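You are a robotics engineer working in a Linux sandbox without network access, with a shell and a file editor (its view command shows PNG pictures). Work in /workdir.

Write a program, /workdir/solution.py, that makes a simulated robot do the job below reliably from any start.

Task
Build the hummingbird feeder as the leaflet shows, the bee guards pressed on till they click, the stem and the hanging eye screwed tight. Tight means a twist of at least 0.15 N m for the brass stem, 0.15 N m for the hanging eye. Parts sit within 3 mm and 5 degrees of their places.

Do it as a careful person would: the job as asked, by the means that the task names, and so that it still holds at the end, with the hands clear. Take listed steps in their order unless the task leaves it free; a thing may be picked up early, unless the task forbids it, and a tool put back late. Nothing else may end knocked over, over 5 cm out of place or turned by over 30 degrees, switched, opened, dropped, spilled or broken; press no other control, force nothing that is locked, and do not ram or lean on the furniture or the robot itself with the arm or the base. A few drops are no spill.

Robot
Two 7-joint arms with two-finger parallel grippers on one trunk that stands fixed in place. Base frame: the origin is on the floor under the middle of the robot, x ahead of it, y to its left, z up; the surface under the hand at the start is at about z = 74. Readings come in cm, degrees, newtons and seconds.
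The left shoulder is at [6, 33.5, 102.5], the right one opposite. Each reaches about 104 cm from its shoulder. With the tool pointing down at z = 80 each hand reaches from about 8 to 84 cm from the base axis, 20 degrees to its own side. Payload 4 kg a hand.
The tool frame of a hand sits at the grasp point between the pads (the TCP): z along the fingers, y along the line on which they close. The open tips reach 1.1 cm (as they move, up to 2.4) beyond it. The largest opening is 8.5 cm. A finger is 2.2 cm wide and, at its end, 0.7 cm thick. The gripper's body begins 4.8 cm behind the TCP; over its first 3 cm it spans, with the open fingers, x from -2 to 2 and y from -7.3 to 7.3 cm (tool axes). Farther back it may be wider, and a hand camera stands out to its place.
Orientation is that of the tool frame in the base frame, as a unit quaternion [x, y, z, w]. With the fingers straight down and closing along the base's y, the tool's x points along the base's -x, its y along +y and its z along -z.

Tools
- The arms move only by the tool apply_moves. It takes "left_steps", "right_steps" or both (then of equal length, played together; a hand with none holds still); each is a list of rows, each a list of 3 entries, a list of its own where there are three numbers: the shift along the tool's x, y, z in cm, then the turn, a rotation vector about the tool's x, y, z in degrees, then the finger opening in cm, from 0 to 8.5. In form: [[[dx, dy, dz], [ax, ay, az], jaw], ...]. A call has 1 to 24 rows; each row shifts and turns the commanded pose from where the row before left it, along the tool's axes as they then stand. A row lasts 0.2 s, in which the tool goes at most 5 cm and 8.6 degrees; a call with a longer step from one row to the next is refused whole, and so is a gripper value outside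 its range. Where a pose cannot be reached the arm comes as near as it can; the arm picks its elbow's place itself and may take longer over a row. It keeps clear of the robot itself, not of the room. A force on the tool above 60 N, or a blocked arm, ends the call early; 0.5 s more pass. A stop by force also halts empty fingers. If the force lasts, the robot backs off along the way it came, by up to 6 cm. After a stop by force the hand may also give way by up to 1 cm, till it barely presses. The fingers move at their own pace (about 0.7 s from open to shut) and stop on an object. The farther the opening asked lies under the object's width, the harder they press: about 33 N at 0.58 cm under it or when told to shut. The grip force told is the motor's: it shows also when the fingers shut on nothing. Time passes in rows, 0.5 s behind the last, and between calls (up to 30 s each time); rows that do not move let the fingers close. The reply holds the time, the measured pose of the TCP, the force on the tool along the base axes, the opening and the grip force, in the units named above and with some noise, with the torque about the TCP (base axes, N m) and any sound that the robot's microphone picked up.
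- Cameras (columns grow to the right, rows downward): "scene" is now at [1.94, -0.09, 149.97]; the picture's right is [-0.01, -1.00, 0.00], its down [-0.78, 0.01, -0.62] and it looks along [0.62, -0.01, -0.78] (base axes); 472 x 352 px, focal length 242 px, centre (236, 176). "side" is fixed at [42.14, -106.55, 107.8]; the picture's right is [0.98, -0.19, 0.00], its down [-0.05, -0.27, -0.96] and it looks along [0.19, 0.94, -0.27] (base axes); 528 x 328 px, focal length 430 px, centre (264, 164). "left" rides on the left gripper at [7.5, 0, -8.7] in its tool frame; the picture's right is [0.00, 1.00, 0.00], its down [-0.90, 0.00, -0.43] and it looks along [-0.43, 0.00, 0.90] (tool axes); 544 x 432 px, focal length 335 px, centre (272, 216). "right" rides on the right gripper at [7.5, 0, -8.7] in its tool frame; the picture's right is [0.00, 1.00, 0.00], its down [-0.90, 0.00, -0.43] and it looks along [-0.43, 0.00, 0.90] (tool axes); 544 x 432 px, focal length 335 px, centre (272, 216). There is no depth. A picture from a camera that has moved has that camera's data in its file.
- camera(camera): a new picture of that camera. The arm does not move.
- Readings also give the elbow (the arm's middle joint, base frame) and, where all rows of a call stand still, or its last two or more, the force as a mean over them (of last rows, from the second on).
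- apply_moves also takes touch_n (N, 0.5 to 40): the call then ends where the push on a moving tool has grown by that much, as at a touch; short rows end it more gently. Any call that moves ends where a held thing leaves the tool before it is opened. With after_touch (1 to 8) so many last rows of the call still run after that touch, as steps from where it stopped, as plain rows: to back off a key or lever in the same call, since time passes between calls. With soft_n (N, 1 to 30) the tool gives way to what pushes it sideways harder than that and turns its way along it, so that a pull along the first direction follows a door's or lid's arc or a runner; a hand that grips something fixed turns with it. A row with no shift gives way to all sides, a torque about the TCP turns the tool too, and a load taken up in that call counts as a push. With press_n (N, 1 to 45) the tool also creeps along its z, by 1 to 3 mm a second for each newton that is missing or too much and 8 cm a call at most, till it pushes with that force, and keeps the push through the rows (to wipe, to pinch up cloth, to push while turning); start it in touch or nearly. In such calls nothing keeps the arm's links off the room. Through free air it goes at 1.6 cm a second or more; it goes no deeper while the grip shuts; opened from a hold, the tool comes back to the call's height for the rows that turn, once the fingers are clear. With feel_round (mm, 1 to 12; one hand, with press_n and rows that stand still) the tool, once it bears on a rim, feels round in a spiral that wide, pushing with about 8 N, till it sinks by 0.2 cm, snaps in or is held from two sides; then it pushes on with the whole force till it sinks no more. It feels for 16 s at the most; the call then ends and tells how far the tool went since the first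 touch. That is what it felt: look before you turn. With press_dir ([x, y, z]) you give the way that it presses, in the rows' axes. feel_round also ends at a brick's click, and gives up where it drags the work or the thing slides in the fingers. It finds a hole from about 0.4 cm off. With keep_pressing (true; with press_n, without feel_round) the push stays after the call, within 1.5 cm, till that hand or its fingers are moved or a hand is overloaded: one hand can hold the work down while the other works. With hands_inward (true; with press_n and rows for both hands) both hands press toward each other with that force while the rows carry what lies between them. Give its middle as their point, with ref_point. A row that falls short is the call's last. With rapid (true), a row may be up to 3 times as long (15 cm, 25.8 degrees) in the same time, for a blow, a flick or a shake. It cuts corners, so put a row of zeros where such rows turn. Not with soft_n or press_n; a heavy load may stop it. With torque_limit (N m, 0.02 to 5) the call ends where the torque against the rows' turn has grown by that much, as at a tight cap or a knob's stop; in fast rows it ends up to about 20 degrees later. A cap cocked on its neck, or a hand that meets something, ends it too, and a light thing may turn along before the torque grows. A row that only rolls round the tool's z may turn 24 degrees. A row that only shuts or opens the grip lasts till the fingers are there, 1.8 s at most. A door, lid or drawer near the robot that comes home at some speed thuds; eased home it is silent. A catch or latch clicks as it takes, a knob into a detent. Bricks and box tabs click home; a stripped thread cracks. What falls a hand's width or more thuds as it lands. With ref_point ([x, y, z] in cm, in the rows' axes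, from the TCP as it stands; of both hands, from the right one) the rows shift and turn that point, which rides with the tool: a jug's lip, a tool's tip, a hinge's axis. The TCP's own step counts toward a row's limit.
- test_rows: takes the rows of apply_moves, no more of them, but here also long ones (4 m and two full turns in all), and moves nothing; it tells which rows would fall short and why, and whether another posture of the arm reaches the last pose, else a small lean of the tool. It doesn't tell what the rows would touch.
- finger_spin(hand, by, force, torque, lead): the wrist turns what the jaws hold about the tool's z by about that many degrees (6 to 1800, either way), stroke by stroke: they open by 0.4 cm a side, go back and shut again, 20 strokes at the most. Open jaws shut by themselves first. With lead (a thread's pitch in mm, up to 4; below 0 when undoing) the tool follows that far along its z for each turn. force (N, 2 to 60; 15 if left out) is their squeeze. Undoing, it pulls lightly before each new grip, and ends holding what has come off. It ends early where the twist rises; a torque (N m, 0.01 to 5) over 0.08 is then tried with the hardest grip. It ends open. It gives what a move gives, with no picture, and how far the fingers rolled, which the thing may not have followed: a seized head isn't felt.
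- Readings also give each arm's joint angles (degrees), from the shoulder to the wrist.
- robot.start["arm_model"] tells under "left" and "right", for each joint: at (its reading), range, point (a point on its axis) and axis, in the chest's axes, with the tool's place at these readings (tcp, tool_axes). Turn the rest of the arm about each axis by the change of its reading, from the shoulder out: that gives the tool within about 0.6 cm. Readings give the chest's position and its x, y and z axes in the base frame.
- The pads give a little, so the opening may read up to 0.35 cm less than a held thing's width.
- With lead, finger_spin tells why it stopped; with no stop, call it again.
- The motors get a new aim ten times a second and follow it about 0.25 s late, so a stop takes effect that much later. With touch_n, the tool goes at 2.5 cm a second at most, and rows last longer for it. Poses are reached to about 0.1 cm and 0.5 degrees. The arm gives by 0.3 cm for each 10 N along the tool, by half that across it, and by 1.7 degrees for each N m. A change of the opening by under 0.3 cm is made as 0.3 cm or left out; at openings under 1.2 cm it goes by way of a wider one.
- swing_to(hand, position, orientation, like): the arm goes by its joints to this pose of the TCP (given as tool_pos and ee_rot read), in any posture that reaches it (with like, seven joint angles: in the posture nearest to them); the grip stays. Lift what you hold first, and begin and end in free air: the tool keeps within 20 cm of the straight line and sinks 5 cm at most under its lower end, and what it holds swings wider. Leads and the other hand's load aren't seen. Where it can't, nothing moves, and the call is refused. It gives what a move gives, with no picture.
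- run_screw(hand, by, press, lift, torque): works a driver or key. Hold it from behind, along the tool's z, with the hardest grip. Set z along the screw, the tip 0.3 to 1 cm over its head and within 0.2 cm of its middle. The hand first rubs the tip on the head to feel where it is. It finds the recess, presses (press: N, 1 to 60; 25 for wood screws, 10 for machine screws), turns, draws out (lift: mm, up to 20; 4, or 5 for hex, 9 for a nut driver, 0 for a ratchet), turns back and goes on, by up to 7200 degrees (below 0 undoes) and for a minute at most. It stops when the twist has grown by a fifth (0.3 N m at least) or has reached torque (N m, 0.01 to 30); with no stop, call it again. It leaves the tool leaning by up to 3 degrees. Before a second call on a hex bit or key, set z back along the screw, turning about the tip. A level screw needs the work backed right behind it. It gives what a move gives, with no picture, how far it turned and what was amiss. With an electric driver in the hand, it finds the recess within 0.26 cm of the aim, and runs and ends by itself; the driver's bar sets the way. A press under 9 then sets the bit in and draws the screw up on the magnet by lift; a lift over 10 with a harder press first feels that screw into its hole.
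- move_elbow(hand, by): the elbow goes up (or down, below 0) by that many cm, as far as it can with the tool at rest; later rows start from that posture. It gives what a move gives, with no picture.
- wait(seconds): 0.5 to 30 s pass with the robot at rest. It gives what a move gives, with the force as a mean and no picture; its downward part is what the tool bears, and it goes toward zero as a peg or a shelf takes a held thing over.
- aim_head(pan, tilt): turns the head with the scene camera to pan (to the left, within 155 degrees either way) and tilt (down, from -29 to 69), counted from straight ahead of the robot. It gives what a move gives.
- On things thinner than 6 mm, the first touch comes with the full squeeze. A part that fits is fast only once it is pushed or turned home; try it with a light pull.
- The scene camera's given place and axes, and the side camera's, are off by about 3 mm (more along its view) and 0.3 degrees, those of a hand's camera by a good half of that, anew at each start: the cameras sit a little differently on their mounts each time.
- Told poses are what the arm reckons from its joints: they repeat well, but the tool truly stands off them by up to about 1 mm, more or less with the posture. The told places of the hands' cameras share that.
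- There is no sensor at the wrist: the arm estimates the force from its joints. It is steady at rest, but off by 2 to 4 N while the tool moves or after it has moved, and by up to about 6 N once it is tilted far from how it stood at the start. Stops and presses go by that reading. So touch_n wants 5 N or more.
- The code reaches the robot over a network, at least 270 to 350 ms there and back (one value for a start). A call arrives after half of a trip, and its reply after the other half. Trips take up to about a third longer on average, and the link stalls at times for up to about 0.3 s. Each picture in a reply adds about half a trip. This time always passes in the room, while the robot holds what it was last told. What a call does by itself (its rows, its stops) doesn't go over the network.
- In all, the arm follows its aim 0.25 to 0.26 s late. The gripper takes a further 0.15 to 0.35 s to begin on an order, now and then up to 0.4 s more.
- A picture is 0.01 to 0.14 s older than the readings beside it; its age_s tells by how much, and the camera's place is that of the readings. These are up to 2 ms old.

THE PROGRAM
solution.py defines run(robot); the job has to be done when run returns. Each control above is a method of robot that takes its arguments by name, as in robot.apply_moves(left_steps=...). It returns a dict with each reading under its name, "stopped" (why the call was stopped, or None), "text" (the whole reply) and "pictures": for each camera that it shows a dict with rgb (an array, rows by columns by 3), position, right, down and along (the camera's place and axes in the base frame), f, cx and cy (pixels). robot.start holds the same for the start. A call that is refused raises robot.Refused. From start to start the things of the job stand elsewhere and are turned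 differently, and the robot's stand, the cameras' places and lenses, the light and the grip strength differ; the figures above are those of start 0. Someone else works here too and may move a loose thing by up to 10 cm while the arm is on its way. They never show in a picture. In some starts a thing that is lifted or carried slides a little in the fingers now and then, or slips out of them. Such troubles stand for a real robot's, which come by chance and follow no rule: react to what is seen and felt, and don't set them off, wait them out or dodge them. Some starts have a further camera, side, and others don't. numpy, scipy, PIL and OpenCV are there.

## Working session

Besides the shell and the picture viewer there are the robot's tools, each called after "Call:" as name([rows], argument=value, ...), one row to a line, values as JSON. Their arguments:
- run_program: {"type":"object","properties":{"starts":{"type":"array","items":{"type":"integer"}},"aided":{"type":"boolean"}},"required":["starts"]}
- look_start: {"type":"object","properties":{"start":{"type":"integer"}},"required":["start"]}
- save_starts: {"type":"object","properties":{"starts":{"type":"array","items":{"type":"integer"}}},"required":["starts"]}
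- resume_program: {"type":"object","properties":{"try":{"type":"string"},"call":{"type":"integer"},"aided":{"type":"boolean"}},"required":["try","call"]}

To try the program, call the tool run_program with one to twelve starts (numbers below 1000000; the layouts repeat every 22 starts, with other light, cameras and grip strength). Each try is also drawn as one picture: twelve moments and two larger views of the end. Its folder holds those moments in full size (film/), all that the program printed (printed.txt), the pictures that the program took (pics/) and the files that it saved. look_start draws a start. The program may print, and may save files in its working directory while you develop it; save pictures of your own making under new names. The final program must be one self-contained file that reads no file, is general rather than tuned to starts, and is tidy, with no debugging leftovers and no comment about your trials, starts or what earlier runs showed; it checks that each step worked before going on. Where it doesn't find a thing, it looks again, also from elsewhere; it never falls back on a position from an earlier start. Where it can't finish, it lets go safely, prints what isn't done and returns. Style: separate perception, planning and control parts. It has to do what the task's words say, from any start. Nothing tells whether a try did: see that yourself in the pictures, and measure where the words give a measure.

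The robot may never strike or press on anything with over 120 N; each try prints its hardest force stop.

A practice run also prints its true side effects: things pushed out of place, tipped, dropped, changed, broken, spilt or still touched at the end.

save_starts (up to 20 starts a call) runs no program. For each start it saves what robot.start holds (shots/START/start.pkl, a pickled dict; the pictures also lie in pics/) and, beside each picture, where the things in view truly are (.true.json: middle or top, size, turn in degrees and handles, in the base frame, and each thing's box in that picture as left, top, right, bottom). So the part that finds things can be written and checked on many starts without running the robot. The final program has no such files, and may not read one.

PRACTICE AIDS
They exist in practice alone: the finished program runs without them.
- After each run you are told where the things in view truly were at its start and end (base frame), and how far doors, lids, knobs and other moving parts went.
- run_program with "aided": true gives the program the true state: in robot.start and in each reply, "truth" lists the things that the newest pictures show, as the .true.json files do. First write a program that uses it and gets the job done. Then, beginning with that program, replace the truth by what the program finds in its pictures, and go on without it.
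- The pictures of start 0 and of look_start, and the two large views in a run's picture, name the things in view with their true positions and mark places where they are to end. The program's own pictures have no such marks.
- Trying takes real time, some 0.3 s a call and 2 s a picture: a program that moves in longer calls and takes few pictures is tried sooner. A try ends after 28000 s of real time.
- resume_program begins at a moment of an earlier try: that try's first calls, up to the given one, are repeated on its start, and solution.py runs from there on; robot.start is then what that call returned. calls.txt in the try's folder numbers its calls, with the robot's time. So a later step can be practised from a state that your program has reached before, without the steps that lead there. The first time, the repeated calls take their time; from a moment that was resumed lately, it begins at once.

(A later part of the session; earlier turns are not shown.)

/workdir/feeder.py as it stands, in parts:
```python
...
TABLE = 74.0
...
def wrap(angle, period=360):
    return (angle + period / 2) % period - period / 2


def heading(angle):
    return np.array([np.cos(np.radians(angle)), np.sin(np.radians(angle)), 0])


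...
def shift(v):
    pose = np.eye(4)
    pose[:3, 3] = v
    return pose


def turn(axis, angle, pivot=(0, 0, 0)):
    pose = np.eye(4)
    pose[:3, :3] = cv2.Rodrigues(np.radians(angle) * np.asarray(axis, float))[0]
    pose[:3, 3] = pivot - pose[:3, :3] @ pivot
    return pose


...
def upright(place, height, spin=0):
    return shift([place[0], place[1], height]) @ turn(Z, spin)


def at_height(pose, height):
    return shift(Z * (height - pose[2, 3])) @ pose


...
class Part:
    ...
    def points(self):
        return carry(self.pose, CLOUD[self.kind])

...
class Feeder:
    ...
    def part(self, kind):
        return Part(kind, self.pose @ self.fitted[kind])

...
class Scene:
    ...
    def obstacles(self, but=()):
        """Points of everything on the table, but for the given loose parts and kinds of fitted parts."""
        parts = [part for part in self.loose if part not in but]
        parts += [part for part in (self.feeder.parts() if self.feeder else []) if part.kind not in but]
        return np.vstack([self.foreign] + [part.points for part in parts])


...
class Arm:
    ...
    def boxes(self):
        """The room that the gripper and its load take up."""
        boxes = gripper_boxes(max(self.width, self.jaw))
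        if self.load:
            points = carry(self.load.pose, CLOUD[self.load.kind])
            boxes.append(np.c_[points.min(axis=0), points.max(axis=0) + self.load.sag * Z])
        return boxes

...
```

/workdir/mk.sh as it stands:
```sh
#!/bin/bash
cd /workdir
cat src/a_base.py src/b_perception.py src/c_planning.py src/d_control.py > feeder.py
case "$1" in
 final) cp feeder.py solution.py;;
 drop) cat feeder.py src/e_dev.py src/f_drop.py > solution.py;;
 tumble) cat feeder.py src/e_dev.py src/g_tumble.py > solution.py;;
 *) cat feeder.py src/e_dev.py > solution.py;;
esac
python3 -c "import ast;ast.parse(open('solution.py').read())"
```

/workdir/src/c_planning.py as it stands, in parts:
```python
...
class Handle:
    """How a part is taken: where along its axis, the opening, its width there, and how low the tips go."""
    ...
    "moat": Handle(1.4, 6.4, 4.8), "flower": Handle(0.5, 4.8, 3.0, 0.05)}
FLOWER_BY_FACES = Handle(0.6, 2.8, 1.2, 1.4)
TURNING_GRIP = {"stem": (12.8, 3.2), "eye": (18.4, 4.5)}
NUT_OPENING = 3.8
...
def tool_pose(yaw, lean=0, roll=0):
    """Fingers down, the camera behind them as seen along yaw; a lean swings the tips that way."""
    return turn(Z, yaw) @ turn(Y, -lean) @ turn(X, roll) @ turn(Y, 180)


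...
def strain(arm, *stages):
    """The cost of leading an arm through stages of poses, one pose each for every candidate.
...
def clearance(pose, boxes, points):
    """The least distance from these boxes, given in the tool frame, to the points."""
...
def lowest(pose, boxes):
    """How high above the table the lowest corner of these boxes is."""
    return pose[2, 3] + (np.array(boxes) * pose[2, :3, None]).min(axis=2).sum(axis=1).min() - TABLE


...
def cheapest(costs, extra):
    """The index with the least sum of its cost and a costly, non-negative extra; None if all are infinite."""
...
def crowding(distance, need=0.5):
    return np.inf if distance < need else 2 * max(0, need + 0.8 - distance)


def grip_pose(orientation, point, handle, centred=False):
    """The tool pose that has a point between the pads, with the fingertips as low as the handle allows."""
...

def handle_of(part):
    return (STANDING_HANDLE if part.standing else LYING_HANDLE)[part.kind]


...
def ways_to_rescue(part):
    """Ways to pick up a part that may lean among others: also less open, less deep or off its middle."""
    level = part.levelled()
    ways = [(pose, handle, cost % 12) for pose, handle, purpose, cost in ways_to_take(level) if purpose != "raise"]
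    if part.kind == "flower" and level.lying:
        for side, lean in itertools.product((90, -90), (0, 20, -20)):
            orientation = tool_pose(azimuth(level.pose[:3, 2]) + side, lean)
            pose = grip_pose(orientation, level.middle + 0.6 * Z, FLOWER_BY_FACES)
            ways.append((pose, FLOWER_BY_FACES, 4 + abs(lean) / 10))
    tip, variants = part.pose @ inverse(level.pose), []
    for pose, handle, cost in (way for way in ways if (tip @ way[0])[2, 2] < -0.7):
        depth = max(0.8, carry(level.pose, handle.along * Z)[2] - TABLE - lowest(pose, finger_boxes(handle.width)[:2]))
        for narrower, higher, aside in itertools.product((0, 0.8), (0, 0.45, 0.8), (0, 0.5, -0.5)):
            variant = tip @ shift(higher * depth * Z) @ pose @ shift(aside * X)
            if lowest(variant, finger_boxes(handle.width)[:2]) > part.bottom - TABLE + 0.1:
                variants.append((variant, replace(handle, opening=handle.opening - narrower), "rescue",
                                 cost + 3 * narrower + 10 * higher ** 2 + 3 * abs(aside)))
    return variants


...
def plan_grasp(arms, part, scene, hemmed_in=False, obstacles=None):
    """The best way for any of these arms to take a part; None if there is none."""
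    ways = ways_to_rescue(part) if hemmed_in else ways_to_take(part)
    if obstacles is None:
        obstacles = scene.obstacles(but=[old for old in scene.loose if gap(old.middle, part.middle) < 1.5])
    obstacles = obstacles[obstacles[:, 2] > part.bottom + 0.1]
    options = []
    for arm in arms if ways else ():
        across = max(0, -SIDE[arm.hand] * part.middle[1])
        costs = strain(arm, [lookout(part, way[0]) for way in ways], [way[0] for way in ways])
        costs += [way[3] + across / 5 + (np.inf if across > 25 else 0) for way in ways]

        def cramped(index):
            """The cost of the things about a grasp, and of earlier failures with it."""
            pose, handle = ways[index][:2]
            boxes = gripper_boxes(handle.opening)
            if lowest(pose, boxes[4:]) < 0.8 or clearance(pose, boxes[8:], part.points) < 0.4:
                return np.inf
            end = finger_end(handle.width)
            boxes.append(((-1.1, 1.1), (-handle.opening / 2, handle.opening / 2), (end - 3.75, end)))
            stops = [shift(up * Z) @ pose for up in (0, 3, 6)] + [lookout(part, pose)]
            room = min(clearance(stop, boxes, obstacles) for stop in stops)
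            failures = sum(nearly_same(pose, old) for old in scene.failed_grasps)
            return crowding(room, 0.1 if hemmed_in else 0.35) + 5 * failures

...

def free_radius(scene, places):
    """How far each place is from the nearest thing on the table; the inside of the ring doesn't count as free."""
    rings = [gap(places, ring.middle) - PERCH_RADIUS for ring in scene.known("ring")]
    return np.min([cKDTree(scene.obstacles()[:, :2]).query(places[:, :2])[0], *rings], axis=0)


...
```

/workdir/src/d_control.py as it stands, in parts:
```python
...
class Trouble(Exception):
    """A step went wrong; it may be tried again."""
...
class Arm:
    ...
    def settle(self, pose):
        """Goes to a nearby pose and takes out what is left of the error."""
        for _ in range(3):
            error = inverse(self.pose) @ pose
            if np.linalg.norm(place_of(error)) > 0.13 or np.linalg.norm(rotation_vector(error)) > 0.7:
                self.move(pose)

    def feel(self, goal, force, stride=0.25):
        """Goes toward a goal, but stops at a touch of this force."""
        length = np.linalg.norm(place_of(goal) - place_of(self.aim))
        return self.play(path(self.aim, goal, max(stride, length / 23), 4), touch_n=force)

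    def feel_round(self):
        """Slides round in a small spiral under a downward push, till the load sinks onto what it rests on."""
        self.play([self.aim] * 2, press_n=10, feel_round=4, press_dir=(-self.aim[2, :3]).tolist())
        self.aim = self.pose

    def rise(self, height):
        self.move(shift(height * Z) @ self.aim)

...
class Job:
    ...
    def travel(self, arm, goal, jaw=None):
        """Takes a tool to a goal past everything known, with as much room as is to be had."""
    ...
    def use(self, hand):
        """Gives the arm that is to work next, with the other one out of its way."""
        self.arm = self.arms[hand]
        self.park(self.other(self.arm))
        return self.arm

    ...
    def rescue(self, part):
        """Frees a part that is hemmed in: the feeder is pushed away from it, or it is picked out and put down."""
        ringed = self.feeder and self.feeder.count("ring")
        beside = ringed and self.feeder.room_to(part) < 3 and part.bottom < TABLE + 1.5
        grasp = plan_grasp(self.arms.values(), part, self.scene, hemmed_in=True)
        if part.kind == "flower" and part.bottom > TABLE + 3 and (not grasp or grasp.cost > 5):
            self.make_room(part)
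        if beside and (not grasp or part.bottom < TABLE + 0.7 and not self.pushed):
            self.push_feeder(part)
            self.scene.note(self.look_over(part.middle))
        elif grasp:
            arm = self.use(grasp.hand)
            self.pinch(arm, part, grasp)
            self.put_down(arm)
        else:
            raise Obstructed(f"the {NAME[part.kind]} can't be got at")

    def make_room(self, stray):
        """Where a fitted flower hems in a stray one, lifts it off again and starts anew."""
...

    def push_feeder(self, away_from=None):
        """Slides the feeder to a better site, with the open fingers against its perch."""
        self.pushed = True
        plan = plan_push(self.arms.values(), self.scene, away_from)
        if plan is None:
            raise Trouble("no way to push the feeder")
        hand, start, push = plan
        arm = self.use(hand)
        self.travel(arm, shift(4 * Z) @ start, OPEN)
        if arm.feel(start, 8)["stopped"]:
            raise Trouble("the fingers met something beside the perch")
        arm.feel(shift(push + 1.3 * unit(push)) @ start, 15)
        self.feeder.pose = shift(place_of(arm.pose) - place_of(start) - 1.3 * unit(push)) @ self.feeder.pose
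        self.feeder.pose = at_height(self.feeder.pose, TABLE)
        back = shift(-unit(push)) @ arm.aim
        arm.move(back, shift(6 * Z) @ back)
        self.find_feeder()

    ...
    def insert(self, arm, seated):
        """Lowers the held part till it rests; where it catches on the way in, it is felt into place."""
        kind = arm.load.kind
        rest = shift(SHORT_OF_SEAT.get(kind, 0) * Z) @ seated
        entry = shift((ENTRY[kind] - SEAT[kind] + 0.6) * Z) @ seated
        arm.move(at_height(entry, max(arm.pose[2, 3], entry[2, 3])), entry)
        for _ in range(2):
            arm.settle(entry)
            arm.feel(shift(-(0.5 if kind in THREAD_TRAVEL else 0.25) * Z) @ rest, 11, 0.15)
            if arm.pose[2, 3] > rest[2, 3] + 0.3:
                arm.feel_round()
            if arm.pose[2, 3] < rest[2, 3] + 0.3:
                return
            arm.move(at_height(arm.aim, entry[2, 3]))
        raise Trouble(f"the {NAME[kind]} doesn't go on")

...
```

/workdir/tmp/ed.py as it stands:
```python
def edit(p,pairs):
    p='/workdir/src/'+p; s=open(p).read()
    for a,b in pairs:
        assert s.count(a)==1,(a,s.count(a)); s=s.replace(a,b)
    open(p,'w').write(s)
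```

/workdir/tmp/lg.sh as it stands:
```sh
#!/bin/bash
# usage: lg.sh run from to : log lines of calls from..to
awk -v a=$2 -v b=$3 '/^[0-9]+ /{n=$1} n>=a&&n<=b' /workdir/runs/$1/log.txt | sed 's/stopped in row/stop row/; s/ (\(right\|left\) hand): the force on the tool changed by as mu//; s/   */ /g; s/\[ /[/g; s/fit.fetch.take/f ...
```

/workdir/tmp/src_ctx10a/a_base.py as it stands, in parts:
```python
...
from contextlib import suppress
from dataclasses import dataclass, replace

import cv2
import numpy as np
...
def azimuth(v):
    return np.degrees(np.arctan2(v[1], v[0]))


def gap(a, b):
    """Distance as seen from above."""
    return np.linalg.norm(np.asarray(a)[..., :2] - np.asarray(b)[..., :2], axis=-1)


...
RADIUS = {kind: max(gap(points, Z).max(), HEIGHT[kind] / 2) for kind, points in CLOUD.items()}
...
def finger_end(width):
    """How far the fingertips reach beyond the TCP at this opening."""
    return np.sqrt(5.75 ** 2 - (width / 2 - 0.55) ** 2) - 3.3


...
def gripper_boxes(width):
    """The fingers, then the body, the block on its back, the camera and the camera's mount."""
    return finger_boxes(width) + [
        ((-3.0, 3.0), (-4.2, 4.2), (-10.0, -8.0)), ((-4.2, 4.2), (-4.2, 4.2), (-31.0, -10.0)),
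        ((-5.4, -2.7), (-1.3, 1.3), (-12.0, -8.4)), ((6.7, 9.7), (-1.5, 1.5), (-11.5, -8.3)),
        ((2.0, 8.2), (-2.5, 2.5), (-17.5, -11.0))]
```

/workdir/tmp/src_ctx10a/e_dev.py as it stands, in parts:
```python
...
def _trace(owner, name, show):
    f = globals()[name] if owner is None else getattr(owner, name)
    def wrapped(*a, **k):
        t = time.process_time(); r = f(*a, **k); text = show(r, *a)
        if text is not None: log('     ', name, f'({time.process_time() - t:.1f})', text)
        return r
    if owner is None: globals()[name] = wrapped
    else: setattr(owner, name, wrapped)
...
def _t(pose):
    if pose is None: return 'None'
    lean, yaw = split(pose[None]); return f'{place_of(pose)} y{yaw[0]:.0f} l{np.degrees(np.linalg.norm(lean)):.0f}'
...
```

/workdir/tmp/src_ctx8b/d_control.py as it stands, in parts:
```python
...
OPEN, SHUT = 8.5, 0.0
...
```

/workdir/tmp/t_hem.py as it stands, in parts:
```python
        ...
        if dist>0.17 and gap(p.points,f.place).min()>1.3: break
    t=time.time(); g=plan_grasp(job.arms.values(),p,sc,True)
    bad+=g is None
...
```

```bash
cd /workdir; cp -r src tmp/src_ctx11a; cat > tmp/e1.py <<'E'
from ed import edit
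edit('c_planning.py',[
('''FLOWER_BY_FACES = Handle(0.6, 2.8, 1.2, 1.4)
''','''END_TO_END = {"flower": Handle(0.6, 2.8, 1.2, 1.4), "guard": Handle(0.8, 3.1, 1.57, 0.2)}
'''),
('''    if part.kind == "flower" and level.lying:
        for side, lean in itertools.product((90, -90), (0, 20, -20)):
            orientation = tool_pose(azimuth(level.pose[:3, 2]) + side, lean)
            pose = grip_pose(orientation, level.middle + 0.6 * Z, FLOWER_BY_FACES)
            ways.append((pose, FLOWER_BY_FACES, 4 + abs(lean) / 10))
''','''    if level.lying and (handle := END_TO_END.get(part.kind)):
        for side, skew, lean, roll in itertools.product((90, -90), (0, 15, -15), (0, 12, -12, 24, -24, 40, -40),
                                                        (0, 12, -12)):
            orientation = tool_pose(azimuth(level.pose[:3, 2]) + side + skew, lean, roll)
            pose = grip_pose(orientation, level.middle + 0.6 * Z * (part.kind == "flower"), handle)
            ways += [(pose, handle, 4 + abs(lean) / 10 + abs(skew) / 6 + abs(roll) / 3)] * (pose is not None)
'''),
('''itertools.product((0, 0.8), (0, 0.45, 0.8), (0, 0.5, -0.5)):''','''itertools.product((0, 0.9), (0, 0.45, 0.8), (0, 0.4, -0.4, 0.8, -0.8)):'''),
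('''    obstacles = obstacles[obstacles[:, 2] > part.bottom + 0.1]
    options = []
''','''    obstacles = obstacles[obstacles[:, 2] > part.bottom + 0.1]
    near, need = obstacles[gap(obstacles, part.middle) < RADIUS[part.kind] + 4], 0.1 if hemmed_in else 0.35
    ways = [way for way in ways if clearance(way[0], closing_boxes(way[1])[:6], near) >= need]
    options = []
'''),
('''            boxes = gripper_boxes(handle.opening)
            if lowest(pose, boxes[4:]) < 0.8 or clearance(pose, boxes[8:], part.points) < 0.4:
                return np.inf
            end = finger_end(handle.width)
            boxes.append(((-1.1, 1.1), (-handle.opening / 2, handle.opening / 2), (end - 3.75, end)))
''','''            boxes = closing_boxes(handle)
            if lowest(pose, boxes[6:]) < 0.8 or clearance(pose, boxes[10:], part.points) < 0.4:
                return np.inf
'''),
('''crowding(room, 0.1 if hemmed_in else 0.35) + 5 * failures''','''crowding(room, need) + 20 * max(0, 0.35 - room) + 5 * failures'''),
('''def handle_of(part):''','''@cache
def closing_boxes(handle):
    """The room that the pads sweep as they shut on a handle, then that of the open gripper."""
    inner, outer, end = handle.width / 2 - 0.15, handle.opening / 2, finger_end(handle.width)
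    swept = [((-1.1, 1.1), across, (end - 3.75, end)) for across in ((inner, outer), (-outer, -inner))]
    return np.array(swept + gripper_boxes(handle.opening))


def handle_of(part):'''),
])
edit('a_base.py',[('from dataclasses import dataclass, replace\n','from dataclasses import dataclass, replace\nfrom functools import cache\n')])
E
cd tmp; python3 e1.py; cd ..; ./mk.sh > /dev/null; python3 tmp/t_hem.py guard 40
```

```text
r2.2 az6 tilt0 dir57 [2, 2, 1, 1, 2] cost 17.1 lean 8 open 3.2 3.1s
r3.2 az27 tilt90 dir-77 [1, 1, 2, 1, 1] cost 26.0 lean 12 open 2.2 1.4s
r3.8 az-35 tilt0 dir-77 [1, 2, 1, 1, 1] cost 17.0 lean 24 open 2.3 3.2s
r2.4 az-29 tilt90 dir-53 [1, 1, 1, 1, 1] cost 29.4 lean 12 open 2.2 1.4s
r3.4 az33 tilt90 dir50 [2, 1, 1, 1, 2] None 1.7s
r2.2 az-24 tilt90 dir78 [2, 2, 1, 1, 1] None 1.7s
r2.6 az-28 tilt0 dir22 [2, 1, 2, 2, 1] cost 24.1 lean 32 open 2.3 3.3s
r2.2 az16 tilt0 dir-79 [1, 2, 1, 1, 1] None 3.0s
r2.3 az8 tilt180 dir85 [2, 2, 1, 2, 1] None 1.3s
r2.7 az-15 tilt90 dir-51 [2, 2, 1, 1, 1] cost 23.0 lean 12 open 3.0 1.4s
r2.0 az-14 tilt90 dir-86 [2, 1, 1, 1, 1] cost 23.7 lean 12 open 3.1 1.6s
r3.0 az22 tilt180 dir-80 [1, 1, 1, 1, 1] None 1.1s
r2.5 az-28 tilt0 dir-8 [1, 1, 2, 1, 1] None 2.9s
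r2.6 az-3 tilt0 dir-31 [1, 2, 2, 1, 1] cost 16.6 lean 32 open 3.2 3.1s
r3.5 az34 tilt180 dir-71 [2, 1, 2, 1, 1] None 1.3s
r2.8 az-27 tilt0 dir17 [1, 1, 2, 1, 1] None 2.8s
r2.7 az-15 tilt180 dir-74 [1, 1, 1, 1, 1] None 1.2s
r3.1 az-30 tilt90 dir54 [2, 1, 1, 2, 1] cost 25.5 lean 12 open 2.1 1.6s
r3.3 az28 tilt180 dir-12 [1, 1, 2, 2, 1] None 1.3s
r2.6 az6 tilt90 dir59 [2, 2, 2, 2, 1] cost 25.8 lean 12 open 3.1 1.6s
r2.6 az15 tilt0 dir76 [1, 1, 1, 1, 1] None 3.3s
r2.6 az31 tilt90 dir62 [2, 2, 1, 2, 2] cost 27.7 lean 12 open 2.2 1.7s
r2.4 az15 tilt0 dir23 [1, 1, 1, 1, 1] cost 22.5 lean 40 open 3.2 3.2s
r4.0 az-34 tilt90 dir-46 [1, 1, 2, 1, 2] cost 21.0 lean 15 open 2.1 1.9s
r2.6 az-21 tilt90 dir30 [2, 1, 1, 1, 1] cost 24.0 lean 12 open 3.0 1.6s
r2.5 az30 tilt180 dir23 [2, 1, 1, 2, 1] None 1.2s
r3.1 az26 tilt180 dir77 [2, 2, 1, 2, 2] None 1.4s
r2.6 az-7 tilt90 dir74 [1, 1, 1, 1, 1] cost 23.4 lean 12 open 3.1 1.5s
r2.7 az21 tilt90 dir24 [1, 1, 1, 1, 2] cost 22.2 lean 12 open 2.1 1.5s
r2.5 az35 tilt90 dir-67 [2, 1, 2, 1, 2] None 1.5s
r2.9 az32 tilt90 dir-80 [1, 2, 1, 2, 2] None 1.6s
r2.2 az21 tilt0 dir82 [2, 2, 2, 1, 2] None 3.3s
r3.0 az-33 tilt90 dir-1 [2, 1, 2, 2, 1] None 1.5s
r3.2 az33 tilt90 dir-42 [1, 1, 1, 2, 1] cost 23.6 lean 12 open 2.1 1.6s
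r2.4 az-18 tilt90 dir70 [1, 1, 1, 2, 1] cost 26.1 lean 12 open 2.2 1.4s
r4.2 az35 tilt0 dir-84 [1, 2, 2, 1, 1] cost 13.0 lean 24 open 2.3 3.5s
r2.9 az28 tilt90 dir45 [1, 2, 2, 2, 1] None 1.6s
r2.2 az-6 tilt90 dir77 [1, 1, 1, 1, 2] cost 22.6 lean 12 open 3.1 1.5s
r2.2 az30 tilt0 dir73 [2, 1, 2, 2, 2] None 3.1s
r2.4 az36 tilt90 dir-68 [2, 2, 2, 1, 1] None 1.6s
none 20 of 40
```

```bash
cd /workdir; cat > tmp/e2.py <<'E'
from ed import edit
edit('c_planning.py',[
('''def free_radius(scene, places):''','''def plan_drag(arms, scene, stray):
    """A hand and the poses in which its shut fingertips, resting on a stray guard, draw it out between two ports."""
    feeder, obstacles = scene.feeder, scene.obstacles(but=["cover", "dish"] * 0)
    bearing = azimuth(stray.middle - feeder.place)
    bearing -= wrap(bearing - azimuth(feeder.pose[:3, 0]) - 36, 72)
    radii = max(gap(stray.middle, feeder.place), 2.6), 6.7
    spots = [upright(spot, stray.points[:, 2].max())
             for spot in (stray.middle, *(feeder.place + radius * heading(bearing) for radius in radii))]
    ways = list(itertools.product(range(0, 360, 20), (4, 9, 15, 22), (0, 0.4)))
    stages = [[spot @ turn(heading(bearing + 90), lean) @ shift(outward * heading(bearing) + finger_end(SHUT) * Z)
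               @ tool_pose(yaw) for yaw, lean, outward in ways] for spot in spots]
    stages.insert(0, [shift(5 * Z) @ pose for pose in stages[0]])
    options = []
    for arm in arms:
        index, cost = cheapest(
            strain(arm, *stages) + [lean / 6 + 2 * outward for _, lean, outward in ways],
            lambda i: 3 * crowding(min(clearance(stage[i], gripper_boxes(SHUT), obstacles) for stage in stages), 0.1))
        if index is not None:
            options.append((cost, arm.hand, [stage[index] for stage in stages]))
    return min(options, key=lambda option: option[0])[1:] if options else None


def free_radius(scene, places):'''.replace('scene.obstacles(but=["cover", "dish"] * 0)','scene.obstacles(but=["flower"])')),
])
edit('d_control.py',[
('''        if part.kind == "flower" and part.bottom > TABLE + 3 and (not grasp or grasp.cost > 5):
            self.make_room(part)
''','''        if part.kind == "flower" and part.bottom > TABLE + 3 and (not grasp or grasp.cost > 5):
            self.make_room(part)
        if part.kind == "guard" and part.bottom > TABLE + 3 and (not grasp or grasp.cost > 12):
            self.draw_out(part)
'''),
('''    def push_feeder(self, away_from=None):''','''    def draw_out(self, stray):
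        """Slides a guard that is hemmed in on the cover out to the rim, under the shut fingertips, and starts anew."""
        if gap(stray.middle, self.feeder.place) < 5.8 and (plan := plan_drag(self.arms.values(), self.scene, stray)):
            hand, (above, start, *stops) = plan
            arm = self.use(hand)
            self.travel(arm, above, SHUT)
            arm.settle(above)
            arm.feel(shift(-0.5 * Z) @ start, 6)
            height = arm.pose[2, 3] - 0.2
            for pose in (start, *stops):
                arm.feel(at_height(pose, height), 20)
            arm.rise(4)
            raise Trouble("a bee guard had to be drawn out")

    def push_feeder(self, away_from=None):'''),
('''            if arm.pose[2, 3] > rest[2, 3] + 0.3:
                arm.feel_round()
            if arm.pose[2, 3] < rest[2, 3] + 0.3:
''','''            if arm.pose[2, 3] > rest[2, 3] + 0.15:
                arm.feel_round()
            if arm.pose[2, 3] < rest[2, 3] + 0.22:
'''),
])
E
cd tmp; python3 e2.py; cd ..; cat >> src/e_dev.py <<'E'
_trace(None, 'plan_drag', lambda r, *a: 'None' if r is None else f'{r[0]} ' + ' '.join(_t(p) for p in r[1]))
E
./mk.sh > /dev/null; sed -e 's/g=plan_grasp(job.arms.values(),p,sc,True)/g=plan_drag(job.arms.values(),sc,p)/' -e "s/f'cost {g.cost.*open {g.handle.opening:.1f}'/f'{g[0]} lean {np.degrees(np.linalg.norm(split(g[1][1][None])[0])):.0f} yaw {wrap(split(g[1][1][None])[1][0]-a):.0f} room {min(clearance(q,gripper_boxes(0),sc.obstacles(but=[\"flower\"])) for q in g[1]):.2f}'/" tmp/t_hem.py > tmp/t_drag.py; python3 tmp/t_drag.py guard 24
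```

```text
r2.2 az6 tilt0 dir57 [2, 2, 1, 1, 2] left lean 9 yaw -7 room 0.14 1.5s
r3.2 az27 tilt90 dir-77 [1, 1, 2, 1, 1] right lean 4 yaw -160 room 0.82 0.4s
r3.8 az-35 tilt0 dir-77 [1, 2, 1, 1, 1] right lean 4 yaw -158 room 0.96 0.2s
r2.4 az-29 tilt90 dir-53 [1, 1, 1, 1, 1] right lean 4 yaw 176 room 0.35 1.0s
r3.4 az33 tilt90 dir50 [2, 1, 1, 1, 2] right lean 4 yaw 22 room 0.57 0.6s
r2.2 az-24 tilt90 dir78 [2, 2, 1, 1, 1] right lean 4 yaw -5 room 0.12 1.1s
r2.6 az-28 tilt0 dir22 [2, 1, 2, 2, 1] right lean 9 yaw -177 room 0.56 1.0s
r2.2 az16 tilt0 dir-79 [1, 2, 1, 1, 1] right lean 9 yaw -169 room 0.21 1.3s
r2.3 az8 tilt180 dir85 [2, 2, 1, 2, 1] right lean 9 yaw 15 room 0.24 1.2s
r2.7 az-15 tilt90 dir-51 [2, 2, 1, 1, 1] right lean 4 yaw 170 room 0.53 0.8s
r2.0 az-14 tilt90 dir-86 [2, 1, 1, 1, 1] None 1.1s
r3.0 az22 tilt180 dir-80 [1, 1, 1, 1, 1] left lean 4 yaw -3 room 0.64 0.7s
r2.5 az-28 tilt0 dir-8 [1, 1, 2, 1, 1] left lean 9 yaw 7 room 0.49 1.0s
r2.6 az-3 tilt0 dir-31 [1, 2, 2, 1, 1] right lean 4 yaw 170 room 0.25 1.2s
r3.5 az34 tilt180 dir-71 [2, 1, 2, 1, 1] right lean 4 yaw -175 room 0.72 0.4s
r2.8 az-27 tilt0 dir17 [1, 1, 2, 1, 1] left lean 4 yaw -14 room 0.42 0.9s
r2.7 az-15 tilt180 dir-74 [1, 1, 1, 1, 1] right lean 9 yaw -2 room 0.59 0.9s
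r3.1 az-30 tilt90 dir54 [2, 1, 1, 2, 1] right lean 4 yaw 1 room 0.86 0.4s
r3.3 az28 tilt180 dir-12 [1, 1, 2, 2, 1] left lean 4 yaw 3 room 0.76 0.4s
r2.6 az6 tilt90 dir59 [2, 2, 2, 2, 1] left lean 9 yaw -171 room 0.50 1.1s
r2.6 az15 tilt0 dir76 [1, 1, 1, 1, 1] left lean 4 yaw 16 room 0.37 0.9s
r2.6 az31 tilt90 dir62 [2, 2, 1, 2, 2] right lean 4 yaw 12 room 0.41 0.9s
r2.4 az15 tilt0 dir23 [1, 1, 1, 1, 1] right lean 4 yaw 8 room 0.27 0.9s
r4.0 az-34 tilt90 dir-46 [1, 1, 2, 1, 2] right lean 4 yaw 169 room 0.62 0.5s
none 1 of 24
```

```bash
cd /workdir; cat > tmp/e3.py <<'E'
from ed import edit
edit('c_planning.py',[
('feeder, obstacles = scene.feeder, scene.obstacles(but=["flower"])','feeder, obstacles = scene.feeder, scene.obstacles()'),
('(4, 9, 15, 22), (0, 0.4)))','(3, 6, 10, 15), (0, 0.35, 0.7)))'),
])
E
cd tmp; python3 e3.py; cd ..; ./mk.sh > /dev/null; sed -i 's/sc.obstacles(but=\["flower"\])/sc.obstacles()/' tmp/t_drag.py; python3 tmp/t_drag.py guard 14; python3 tmp/mkresume.py 040_start121 341
```

```text
r2.2 az6 tilt0 dir57 [2, 2, 1, 1, 2] left lean 3 yaw 13 room 0.20 3.2s
r3.2 az27 tilt90 dir-77 [1, 1, 2, 1, 1] right lean 3 yaw -180 room 0.34 1.9s
r3.8 az-35 tilt0 dir-77 [1, 2, 1, 1, 1] right lean 3 yaw -178 room 0.67 0.9s
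r2.4 az-29 tilt90 dir-53 [1, 1, 1, 1, 1] right lean 3 yaw 176 room 0.44 2.5s
r3.4 az33 tilt90 dir50 [2, 1, 1, 1, 2] right lean 3 yaw 2 room 0.56 1.4s
r2.2 az-24 tilt90 dir78 [2, 2, 1, 1, 1] right lean 3 yaw -5 room 0.30 2.5s
r2.6 az-28 tilt0 dir22 [2, 1, 2, 2, 1] right lean 6 yaw 163 room 0.44 2.4s
r2.2 az16 tilt0 dir-79 [1, 2, 1, 1, 1] right lean 3 yaw -169 room 0.26 2.9s
r2.3 az8 tilt180 dir85 [2, 2, 1, 2, 1] right lean 3 yaw 15 room 0.23 2.8s
r2.7 az-15 tilt90 dir-51 [2, 2, 1, 1, 1] right lean 6 yaw 170 room 0.28 2.4s
r2.0 az-14 tilt90 dir-86 [2, 1, 1, 1, 1] right lean 6 yaw 5 room 0.25 2.5s
r3.0 az22 tilt180 dir-80 [1, 1, 1, 1, 1] right lean 3 yaw -163 room 0.27 2.2s
r2.5 az-28 tilt0 dir-8 [1, 1, 2, 1, 1] left lean 3 yaw -13 room 0.44 2.4s
r2.6 az-3 tilt0 dir-31 [1, 2, 2, 1, 1] right lean 3 yaw 170 room 0.12 2.8s
none 0 of 14
040_start121 341 [('eye', array([80.6 ,  9.81, 74.78])), ('moat', array([86.33, 27.06, 75.4 ])), ('guard', array([ 56.64, -50.87,  74.78])), ('guard', array([ 41.98, -45.54,  74.79]))] ['dish', 'ring', 'cover', 'stem'] [2, 2, 1, 1, 2]
```

```bash
cd /workdir; python3 tmp/mkresume.py 040_start121 345
```

```text
040_start121 345 [('eye', array([80.6 ,  9.81, 74.78])), ('moat', array([86.33, 27.06, 75.4 ])), ('guard', array([ 56.64, -50.87,  74.78])), ('guard', array([ 41.98, -45.54,  74.79]))] ['dish', 'ring', 'cover', 'stem'] [2, 2, 1, 1, 1]
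```

Call:
resume_program(try="040_start121", call=345, aided=true)

```text
start 121: the program ran to its end; ended at 1523 s after 266 calls; force stops 0; side effects: none; picture: runs/041_start121/film.png
truly, at the start (base frame, cm): nectar dish middle [52.4, -10.2, 77.2], turned -25.0 degrees; perch ring middle [48.5, 17.9, 74.8], turned -87.0 degrees; feeder cover middle [71.1, -36.9, 75.4], turned 65.0 degrees; flower middle [49.7, -47.0, 74.6], turned 86.0 degrees; flower middle [73.9, -15.3, 74.6], turned 22.0 degrees; flower middle [73.3, -61.3, 74.6], turned 26.0 degrees; flower middle [65.9, -54.7, 74.6], turned 102.0 degrees; flower middle [50.3, -28.2, 74.6], turned 83.0 degrees; ant moat middle [86.2, 27.1, 75.4], turned -60.0 degrees; bee guard middle [56.4, -50.8, 74.8], turned 90.0 degrees; bee guard middle [41.9, -45.5, 74.8], turned -67.0 degrees; bee guard middle [68.9, -22.6, 74.8], turned 18.0 degrees; bee guard middle [51.0, -35.6, 74.8], turned 149.0 degrees; bee guard middle [47.3, -42.2, 74.8], turned -142.0 degrees; brass stem middle [70.0, 32.2, 75.0], turned 57.0 degrees; hanging eye middle [80.7, 9.7, 74.8], turned 90.0 degrees
truly, at the end (base frame, cm): nectar dish middle [49.6, -8.2, 77.2], turned 174.0 degrees; perch ring middle [49.6, -8.1, 76.3], turned -124.0 degrees; feeder cover middle [49.6, -8.3, 78.3], turned -47.0 degrees; flower middle [45.9, -11.7, 78.4], turned 159.0 degrees; flower middle [54.7, -7.6, 78.4], turned 112.0 degrees; flower middle [45.2, -5.8, 78.4], turned -30.0 degrees; flower middle [50.7, -3.3, 78.4], turned -101.0 degrees; flower middle [51.8, -12.9, 78.4], turned 112.0 degrees; ant moat middle [86.2, 27.1, 75.4], turned -60.0 degrees; bee guard middle [56.4, -50.8, 74.8], turned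 90.0 degrees; bee guard middle [41.9, -45.5, 74.8], turned -67.0 degrees; bee guard middle [54.7, -7.7, 79.8], turned 66.0 degrees; bee guard middle [51.8, -12.9, 79.8], turned -138.0 degrees; bee guard middle [48.4, -13.6, 78.6], turned -178.0 degrees; brass stem middle [49.6, -8.2, 84.1], turned 18.0 degrees; hanging eye middle [80.7, 9.7, 74.8], turned 90.0 degrees
19 Trouble: a bee guard had to be drawn out.
40 Trouble: a bee guard had to be drawn out.
62 Trouble: the fingers missed the bee guard.
84 Trouble: a bee guard had to be drawn out.
106 Trouble: a bee guard had to be drawn out.
128 Trouble: a bee guard had to be drawn out.
151 Trouble: a bee guard had to be drawn out.
175 Trouble: a bee guard had to be drawn out.
197 Trouble: a bee guard had to be drawn out.
219 Trouble: a bee guard had to be drawn out.
241 Trouble: a bee guard had to be drawn out.
263 Trouble: a bee guard had to be drawn out.
263 not done
266 calls, 1523 s robot, 835 s real
```

```bash
cd /workdir; bash tmp/lg.sh 041_start121 1 130 200 | grep -E "draw_out|find_stray|plan_grasp|plan_drag|pinch|>>>" | cut -c1-190
```

```text
 find_stray (0.6) guard [51.03 -5.38 78.63] t100 q0.84 true [50.9, -5.3, 78.6] yaw 94.0 tilt 90 err [0.13 -0.08] bottom 77.75
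 plan_grasp (1.2) guard None
 plan_drag (2.5) right [50.58 -6.22 86.89] y-100 l6 [50.58 -6.22 81.89] y-100 l6 [49.8 -6.26 81.89] y-100 l6 [47.84 -9.87 81.89] y-100 l6
14 _build.install.retrieve.rescue.draw_out.travel.move 845s r 18 [50.52 -6.19 86.89] y-100 l6.0 w 0.0 F [-2 1 0] M 0.0 q [23 36 -9 92 3 48 48] 
15 _build.install.retrieve.rescue.draw_out.feel 850s r 22 [50.5 -6.03 81.66] y-100 l6.1 w 0.0 F [-2 2 0] M -0.13 q [24 41 -8 95 4 40 48] stop row 22
16 _build.install.retrieve.rescue.draw_out.feel 852s r 2 [50.6 -6.19 81.68] y-100 l6.2 w 0.0 F [-2 2 4] M -0.18 q [24 40 -8 95 3 40 48] 
17 _build.install.retrieve.rescue.draw_out.feel 853s r 4 [49.97 -6.23 81.74] y-100 l6.2 w 0.0 F [0 2 5] M -0.17 q [24 40 -8 96 4 39 47] 
18 _build.install.retrieve.rescue.draw_out.feel 858s r 17 [47.74 -9.92 81.55] y-100 l6.0 w 0.0 F [0 1 -1] M -0.11 q [20 37 -9 104 4 35 50] 
19 _build.install.retrieve.rescue.draw_out.rise.move 859s r 1 [47.79 -9.85 85.51] y-100 l6.1 w 0.0 F [-1 2 0] M -0.15 q [20 33 -10 102 3 41 50] 
>>> Trouble: a bee guard had to be drawn out.
 find_stray (0.6) guard [50.33 -6.15 78.66] t110 q0.79 true [50.3, -6.2, 78.7] yaw 153.0 tilt 134 err [0.03 0.05] bottom 77.75
 plan_grasp (1.0) guard None
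 plan_drag (1.6) right [50.27 -6.26 87.11] y-100 l3 [50.27 -6.26 82.11] y-100 l3 [49.9 -6.09 82.11] y-100 l3 [48.24 -9.15 82.11] y-100 l3
35 _build.install.retrieve.rescue.draw_out.travel.move 902s r 18 [50.19 -6.27 87.16] y-100 l2.7 w 0.0 F [-1 0 1] M -0.01 q [25 37 -8 89 4 52 46] 
36 _build.install.retrieve.rescue.draw_out.feel 907s r 22 [50.33 -6.17 82.16] y-100 l3.1 w 0.0 F [-3 0 1] M -0.04 q [25 41 -8 92 5 44 45] stop row 22
37 _build.install.retrieve.rescue.draw_out.feel 908s r 1 [50.26 -6.29 81.89] y-100 l2.9 w 0.0 F [-2 1 0] M -0.09 q [25 41 -8 92 5 45 46] 
38 _build.install.retrieve.rescue.draw_out.feel 910s r 2 [49.79 -6.14 81.86] y-100 l2.9 w 0.0 F [-2 0 0] M -0.18 q [25 41 -8 93 5 44 45] 
39 _build.install.retrieve.rescue.draw_out.feel 913s r 14 [48.12 -9.28 81.88] y-100 l2.9 w 0.0 F [-1 1 0] M -0.08 q [23 38 -8 99 5 41 47] 
40 _build.install.retrieve.rescue.draw_out.rise.move 914s r 1 [48.28 -9.21 85.93] y-100 l2.9 w 0.0 F [-2 0 -1] M 0.06 q [22 34 -9 97 5 47 47] 
>>> Trouble: a bee guard had to be drawn out.
 find_stray (0.6) guard [49.11 -6.08 79.2 ] t5 q0.78 true [48.9, -6.1, 78.6] yaw 160.0 tilt 180 err [0.21 0.02] bottom 78.35
 plan_grasp (3.3) guard right rescue 7.9 [49.18 -6.03 81.76] y15 l3
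58 _build.install.retrieve.rescue.pinch.travel.move 966s r 8 [49.04 -6.02 84.32] y15 l2.8 w 3.2 F [-2 1 0] M 0.07 q [2 51 -55 92 48 61 124] 
59 _build.install.retrieve.rescue.pinch.settle.move 967s r 1 [49.14 -6.03 84.33] y15 l2.9 w 3.2 F [-2 1 0] M 0.03 q [2 51 -55 92 48 61 124] 
60 _build.install.retrieve.rescue.pinch.feel 968s r 5 [49.11 -6.06 81.74] y15 l2.8 w 3.2 F [-2 0 1] M -0.01 q [3 53 -53 93 51 58 122] 
61 _build.install.retrieve.rescue.pinch.grip 970s r 2 [49.11 -6.04 81.82] y15 l2.8 w 0.0 F [-2 0 2] M 0.0 q [3 53 -53 93 50 58 123] 
62 _build.install.retrieve.rescue.pinch.grip 972s r 2 [49.11 -6.04 81.82] y15 l2.8 w 3.2 F [-2 0 0] M 0.02 q [3 53 -53 93 50 58 123] 
>>> Trouble: the fingers missed the bee guard.
 find_stray (0.6) guard [49.36 -5.96 78.57] t176 q0.78 true [49.2, -6.0, 78.6] yaw 161.0 tilt 180 err [0.16 0.04] bottom 77.75
 plan_grasp (1.1) guard None
 plan_drag (1.8) right [49.3 -6.08 86.83] y-100 l3 [49.3 -6.08 81.83] y-100 l3 [49.76 -6.38 81.83] y-100 l3 [48.25 -9.15 81.83] y-100 l3
79 _build.install.retrieve.rescue.draw_out.travel.move 1023s r 18 [49.24 -6.04 86.87] y-100 l2.7 w 0.0 F [-2 1 0] M -0.04 q [13 40 -30 90 21 53 31] 
80 _build.install.retrieve.rescue.draw_out.feel 1029s r 22 [49.3 -6.01 81.81] y-100 l2.7 w 0.0 F [-1 0 1] M -0.23 q [14 44 -27 93 24 46 29] stop row 22
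81 _build.install.retrieve.rescue.draw_out.feel 1030s r 1 [49.3 -6.12 81.79] y-100 l3.3 w 0.0 F [-2 1 4] M -0.19 q [14 44 -27 94 24 46 30] 
82 _build.install.retrieve.rescue.draw_out.feel 1031s r 3 [49.74 -6.26 81.91] y-100 l3.5 w 0.0 F [-3 3 6] M -0.25 q [13 44 -28 93 24 46 30] 
83 _build.install.retrieve.rescue.draw_out.feel 1035s r 13 [48.25 -9.19 81.57] y-100 l3.3 w 0.0 F [-1 2 -1] M -0.05 q [10 42 -28 99 24 43 31] 
84 _build.install.retrieve.rescue.draw_out.rise.move 1036s r 1 [48.15 -9.14 85.55] y-100 l3.1 w 0.0 F [-2 2 -1] M -0.01 q [10 38 -29 97 22 48 32] 
>>> Trouble: a bee guard had to be drawn out.
 find_stray (0.7) guard [49.16 -6.79 78.61] t86 q0.68 true [49.1, -6.6, 78.7] yaw 159.0 tilt 134 err [0.06 -0.19] bottom 77.75
 plan_grasp (1.9) guard right rescue 16.3 [49.95 -7.18 80.94] y-38 l40
 plan_drag (1.2) right [49.09 -6.9 86.84] y20 l3 [49.09 -6.9 81.84] y20 l3 [49.37 -7.06 81.84] y20 l3 [48.24 -9.14 81.84] y20 l3
101 _build.install.retrieve.rescue.draw_out.travel.move 1084s r 9 [49. -6.87 86.88] y20 l3.0 w 0.0 F [-1 1 0] M 0.09 q [0 47 -54 91 41 60 136] 
102 _build.install.retrieve.rescue.draw_out.feel 1090s r 22 [48.95 -6.92 82.17] y20 l2.9 w 0.0 F [-2 0 1] M -0.07 q [1 50 -50 94 45 54 133] stop row 21
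103 _build.install.retrieve.rescue.draw_out.feel 1091s r 1 [49.21 -6.91 82.15] y20 l3.1 w 0.0 F [-3 1 4] M -0.12 q [1 51 -50 94 45 54 134] 
104 _build.install.retrieve.rescue.draw_out.feel 1092s r 2 [49.45 -7.02 82.19] y20 l3.2 w 0.0 F [-2 1 4] M -0.16 q [1 51 -50 94 45 55 134] 
105 _build.install.retrieve.rescue.draw_out.feel 1095s r 10 [48.21 -9.14 81.93] y20 l2.9 w 0.0 F [-2 1 1] M -0.08 q [-2 49 -50 98 45 52 134] 
106 _build.install.retrieve.rescue.draw_out.rise.move 1096s r 1 [48.3 -9.23 85.95] y20 l3.0 w 0.0 F [-2 1 -1] M 0.03 q [-3 46 -54 96 42 57 136] 
>>> Trouble: a bee guard had to be drawn out.
 find_stray (0.6) guard [49.14 -7.36 78.56] t90 q0.81 true [49.1, -7.4, 78.6] yaw 177.0 tilt 90 err [0.04 0.04] bottom 77.75
 plan_grasp (1.4) guard right rescue 15.2 [49.44 -7.77 81.1 ] y-55 l40
 plan_drag (0.7) right [49.07 -7.47 86.78] y-120 l3 [49.07 -7.47 81.78] y-120 l3 [49.15 -7.51 81.78] y-120 l3 [48.25 -9.17 81.78] y-120 l3
123 _build.install.retrieve.rescue.draw_out.travel.move 1146s r 21 [49.01 -7.46 86.87] y-120 l3.1 w 0.0 F [-2 0 0] M -0.14 q [17 36 -20 93 13 50 19] 
124 _build.install.retrieve.rescue.draw_out.feel 1152s r 22 [49.01 -7.38 81.71] y-120 l3.1 w 0.0 F [-2 0 1] M 0.0 q [18 41 -18 96 15 43 18] stop row 22
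125 _build.install.retrieve.rescue.draw_out.feel 1153s r 1 [49.01 -7.41 81.7 ] y-120 l3.2 w 0.0 F [-2 0 3] M 0.04 q [18 41 -18 96 15 43 18] 
126 _build.install.retrieve.rescue.draw_out.feel 1154s r 1 [49.14 -7.46 81.73] y-120 l3.3 w 0.0 F [-2 0 4] M 0.03 q [18 41 -18 96 15 43 18] 
127 _build.install.retrieve.rescue.draw_out.feel 1156s r 8 [48.35 -9.14 81.66] y-120 l3.3 w 0.0 F [-1 2 3] M -0.02 q [16 40 -18 99 15 41 18] 
128 _build.install.retrieve.rescue.draw_out.rise.move 1158s r 1 [48.17 -9.28 85.38] y-120 l3.0 w 0.0 F [-1 0 -1] M -0.08 q [15 36 -20 97 14 46 19] 
>>> Trouble: a bee guard had to be drawn out.
```

```bash
cd /workdir; bash tmp/lg.sh 041_start121 128 266 200 | grep -E "find_stray|plan_grasp|plan_drag|pinch|>>>|draw_out.feel" | cut -c1-170 | sed 's/_build.install.retrieve.rescue.//' | head -48
```

```text
>>> Trouble: a bee guard had to be drawn out.
 find_stray (0.7) guard [49.01 -7.98 78.59] t94 q0.70 true [48.9, -8.1, 78.6] yaw 178.0 tilt 90 err [0.11 0.12] bottom 77.75
 plan_grasp (1.4) guard right rescue 16.9 [49.23 -7.81 81.34] y-7 l25
 plan_drag (0.9) right [48.95 -8.09 86.85] y-120 l3 [48.95 -8.09 81.85] y-120 l3 [49.22 -8.23 81.85] y-120 l3 [48.47 -9.81 81.85] y-120 l3
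147 draw_out.feel 1214s r 22 [48.99 -8. 81.75] y-120 l2.9 w 0.0 F [-1 2 1] M 0.02 q [20 40 -14 96 11 43 22] stop row 22
148 draw_out.feel 1215s r 1 [48.91 -8.01 81.74] y-120 l3.2 w 0.0 F [0 3 3] M 0.06 q [20 40 -14 97 11 42 21] 
149 draw_out.feel 1216s r 2 [49.15 -8.17 81.74] y-120 l3.2 w 0.0 F [-2 3 3] M -0.03 q [20 40 -14 97 11 42 21] 
150 draw_out.feel 1219s r 7 [48.46 -9.68 81.73] y-120 l3.3 w 0.0 F [0 4 3] M -0.31 q [18 39 -14 100 11 40 22] 
>>> Trouble: a bee guard had to be drawn out.
 find_stray (0.6) guard [48.65 -9.3 78.58] t93 q0.81 true [48.6, -9.4, 78.6] yaw 178.0 tilt 90 err [0.05 0.1 ] bottom 77.75
 plan_grasp (1.4) guard right rescue 15.4 [48.9 -9.16 81.33] y4 l24
 plan_drag (0.6) right [48.6 -9.42 86.83] y20 l3 [48.6 -9.42 81.83] y20 l3 [48.59 -9.41 81.83] y20 l3 [47.88 -10.9 81.83] y20 l3
171 draw_out.feel 1276s r 22 [48.54 -9.4 81.72] y20 l3.2 w 0.0 F [-1 0 0] M 0.03 q [-5 53 -57 98 52 56 129] stop row 22
172 draw_out.feel 1277s r 1 [48.65 -9.38 81.74] y20 l2.6 w 0.0 F [-2 0 4] M -0.06 q [-5 53 -57 97 51 57 130] 
173 draw_out.feel 1278s r 1 [48.65 -9.38 81.74] y20 l2.6 w 0.0 F [-2 0 3] M -0.06 q [-5 53 -57 97 51 57 130] 
174 draw_out.feel 1280s r 7 [47.95 -10.83 81.7 ] y20 l2.7 w 0.0 F [0 2 3] M 0.04 q [-7 52 -57 100 52 56 130] 
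>>> Trouble: a bee guard had to be drawn out.
 find_stray (0.7) guard [48.19 -10.22 78.59] t94 q0.71 true [48.1, -10.3, 78.6] yaw 178.0 tilt 90 err [0.09 0.08] bottom 77.75
 plan_grasp (1.3) guard right rescue 16.0 [48.29 -10.2 81.39] y-55 l37
 plan_drag (0.9) right [48.13 -10.33 86.85] y20 l3 [48.13 -10.33 81.85] y20 l3 [47.92 -10.23 81.85] y20 l3 [47.17 -11.77 81.85] y20 l3
193 draw_out.feel 1335s r 22 [48.04 -10.34 81.73] y20 l3.0 w 0.0 F [-1 0 1] M -0.08 q [-6 53 -58 99 52 56 130] stop row 22
194 draw_out.feel 1336s r 1 [48.16 -10.35 81.71] y20 l3.1 w 0.0 F [-1 0 4] M -0.04 q [-6 53 -58 99 52 56 130] 
195 draw_out.feel 1337s r 1 [47.99 -10.31 81.72] y20 l2.9 w 0.0 F [1 -2 4] M -0.04 q [-6 52 -58 100 52 56 129] 
196 draw_out.feel 1339s r 7 [47.15 -11.6 81.71] y20 l3.2 w 0.0 F [0 3 2] M 0.02 q [-8 51 -58 102 52 54 129] 
>>> Trouble: a bee guard had to be drawn out.
 find_stray (0.6) guard [47.86 -11.29 78.61] t86 q0.80 true [47.8, -11.4, 78.6] yaw 179.0 tilt 90 err [0.06 0.11] bottom 77.75
 plan_grasp (1.3) guard right rescue 13.6 [47.86 -11.56 81.05] y-90 l11
 plan_drag (0.4) right [47.68 -11.74 86.84] y20 l3 [47.68 -11.74 81.84] y20 l3 [47.93 -11.85 81.84] y20 l3 [47.47 -12.99 81.84] y20 l3
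215 draw_out.feel 1394s r 22 [47.53 -11.74 81.72] y20 l3.1 w 0.0 F [-1 1 2] M -0.06 q [-9 52 -58 102 52 55 130] stop row 22
216 draw_out.feel 1395s r 1 [47.83 -11.76 81.75] y20 l3.1 w 0.0 F [-2 0 5] M -0.13 q [-9 52 -58 101 52 55 130] 
217 draw_out.feel 1397s r 2 [48.13 -11.75 81.76] y20 l3.2 w 0.0 F [-2 2 6] M -0.13 q [-9 52 -58 101 52 55 130] 
218 draw_out.feel 1398s r 5 [47.61 -12.79 81.71] y20 l3.3 w 0.0 F [0 3 3] M -0.05 q [-10 52 -58 102 52 54 130] 
>>> Trouble: a bee guard had to be drawn out.
 find_stray (0.6) guard [48.1 -12.25 78.64] t83 q0.80 true [48.0, -12.4, 78.6] yaw 180.0 tilt 90 err [0.1 0.15] bottom 77.75
 plan_grasp (1.4) guard right rescue 13.7 [48.53 -12.98 81.11] y3 l19
 plan_drag (0.4) right [47.95 -12.7 86.89] y20 l3 [47.95 -12.7 81.89] y20 l3 [48.13 -12.76 81.89] y20 l3 [47.75 -13.96 81.89] y20 l3
237 draw_out.feel 1452s r 22 [47.83 -12.67 81.76] y20 l3.2 w 0.0 F [-1 0 1] M -0.02 q [-11 52 -59 102 53 56 130] stop row 22
238 draw_out.feel 1453s r 1 [47.97 -12.67 81.73] y20 l3.2 w 0.0 F [-2 0 3] M -0.04 q [-11 53 -59 102 53 56 131] 
239 draw_out.feel 1454s r 1 [48.25 -12.67 81.76] y20 l3.1 w 0.0 F [-2 1 5] M -0.01 q [-11 53 -59 101 53 56 131] 
240 draw_out.feel 1456s r 5 [47.87 -13.73 81.7 ] y20 l3.1 w 0.0 F [-1 4 2] M 0.01 q [-12 52 -60 102 53 56 132] 
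>>> Trouble: a bee guard had to be drawn out.
 find_stray (0.6) guard [48.33 -13.15 78.63] t84 q0.81 true [48.2, -13.3, 78.6] yaw -180.0 tilt 90 err [0.13 0.15] bottom 77.75
 plan_grasp (1.4) guard right rescue 14.0 [48.22 -13.41 81.21] y0 l25
 plan_drag (0.3) right [48.3 -13.27 86.87] y-100 l3 [48.3 -13.27 81.87] y-100 l3 [48.41 -13.3 81.87] y-100 l3 [48.11 -14.52 81.87] y-100 l3
259 draw_out.feel 1511s r 22 [48.24 -13.21 81.75] y-100 l3.0 w 0.0 F [-2 0 1] M 0.05 q [1 42 -34 101 29 44 31] stop row 22
260 draw_out.feel 1512s r 1 [48.32 -13.21 81.77] y-100 l3.1 w 0.0 F [-3 0 5] M 0.0 q [2 42 -34 102 29 43 30] 
261 draw_out.feel 1513s r 1 [48.45 -13.23 81.77] y-100 l3.3 w 0.0 F [-3 1 4] M 0.0 q [2 42 -34 102 29 43 31] 
262 draw_out.feel 1515s r 6 [48.19 -14.35 81.68] y-100 l3.3 w 0.0 F [-2 2 1] M -0.27 q [0 41 -34 103 29 42 32] 
```

```bash
cd /workdir; cat > tmp/e4.py <<'E'
from ed import edit
edit('c_planning.py',[
('(3, 6, 10, 15), (0, 0.35, 0.7)))','(3, 7, 12), (-0.7, -0.35, 0, 0.35, 0.7)))'),
('[lean / 6 + 2 * outward for _, lean, outward in ways]','[lean / 6 + outward for _, lean, outward in ways]'),
('2.6), 6.7','2.6), 6.2'),
])
edit('d_control.py',[
('(not grasp or grasp.cost > 12)','(not grasp or grasp.cost > 18 + self.failures)'),
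('gap(stray.middle, self.feeder.place) < 5.8 and','gap(stray.middle, self.feeder.place) < 5 and'),
])
E
cd tmp; python3 e4.py; cd ..; python3 tmp/mkresume.py 040_start121 345
```

```text
040_start121 345 [('eye', array([80.6 ,  9.81, 74.78])), ('moat', array([86.33, 27.06, 75.4 ])), ('guard', array([ 56.64, -50.87,  74.78])), ('guard', array([ 41.98, -45.54,  74.79]))] ['dish', 'ring', 'cover', 'stem'] [2, 2, 1, 1, 1]
```

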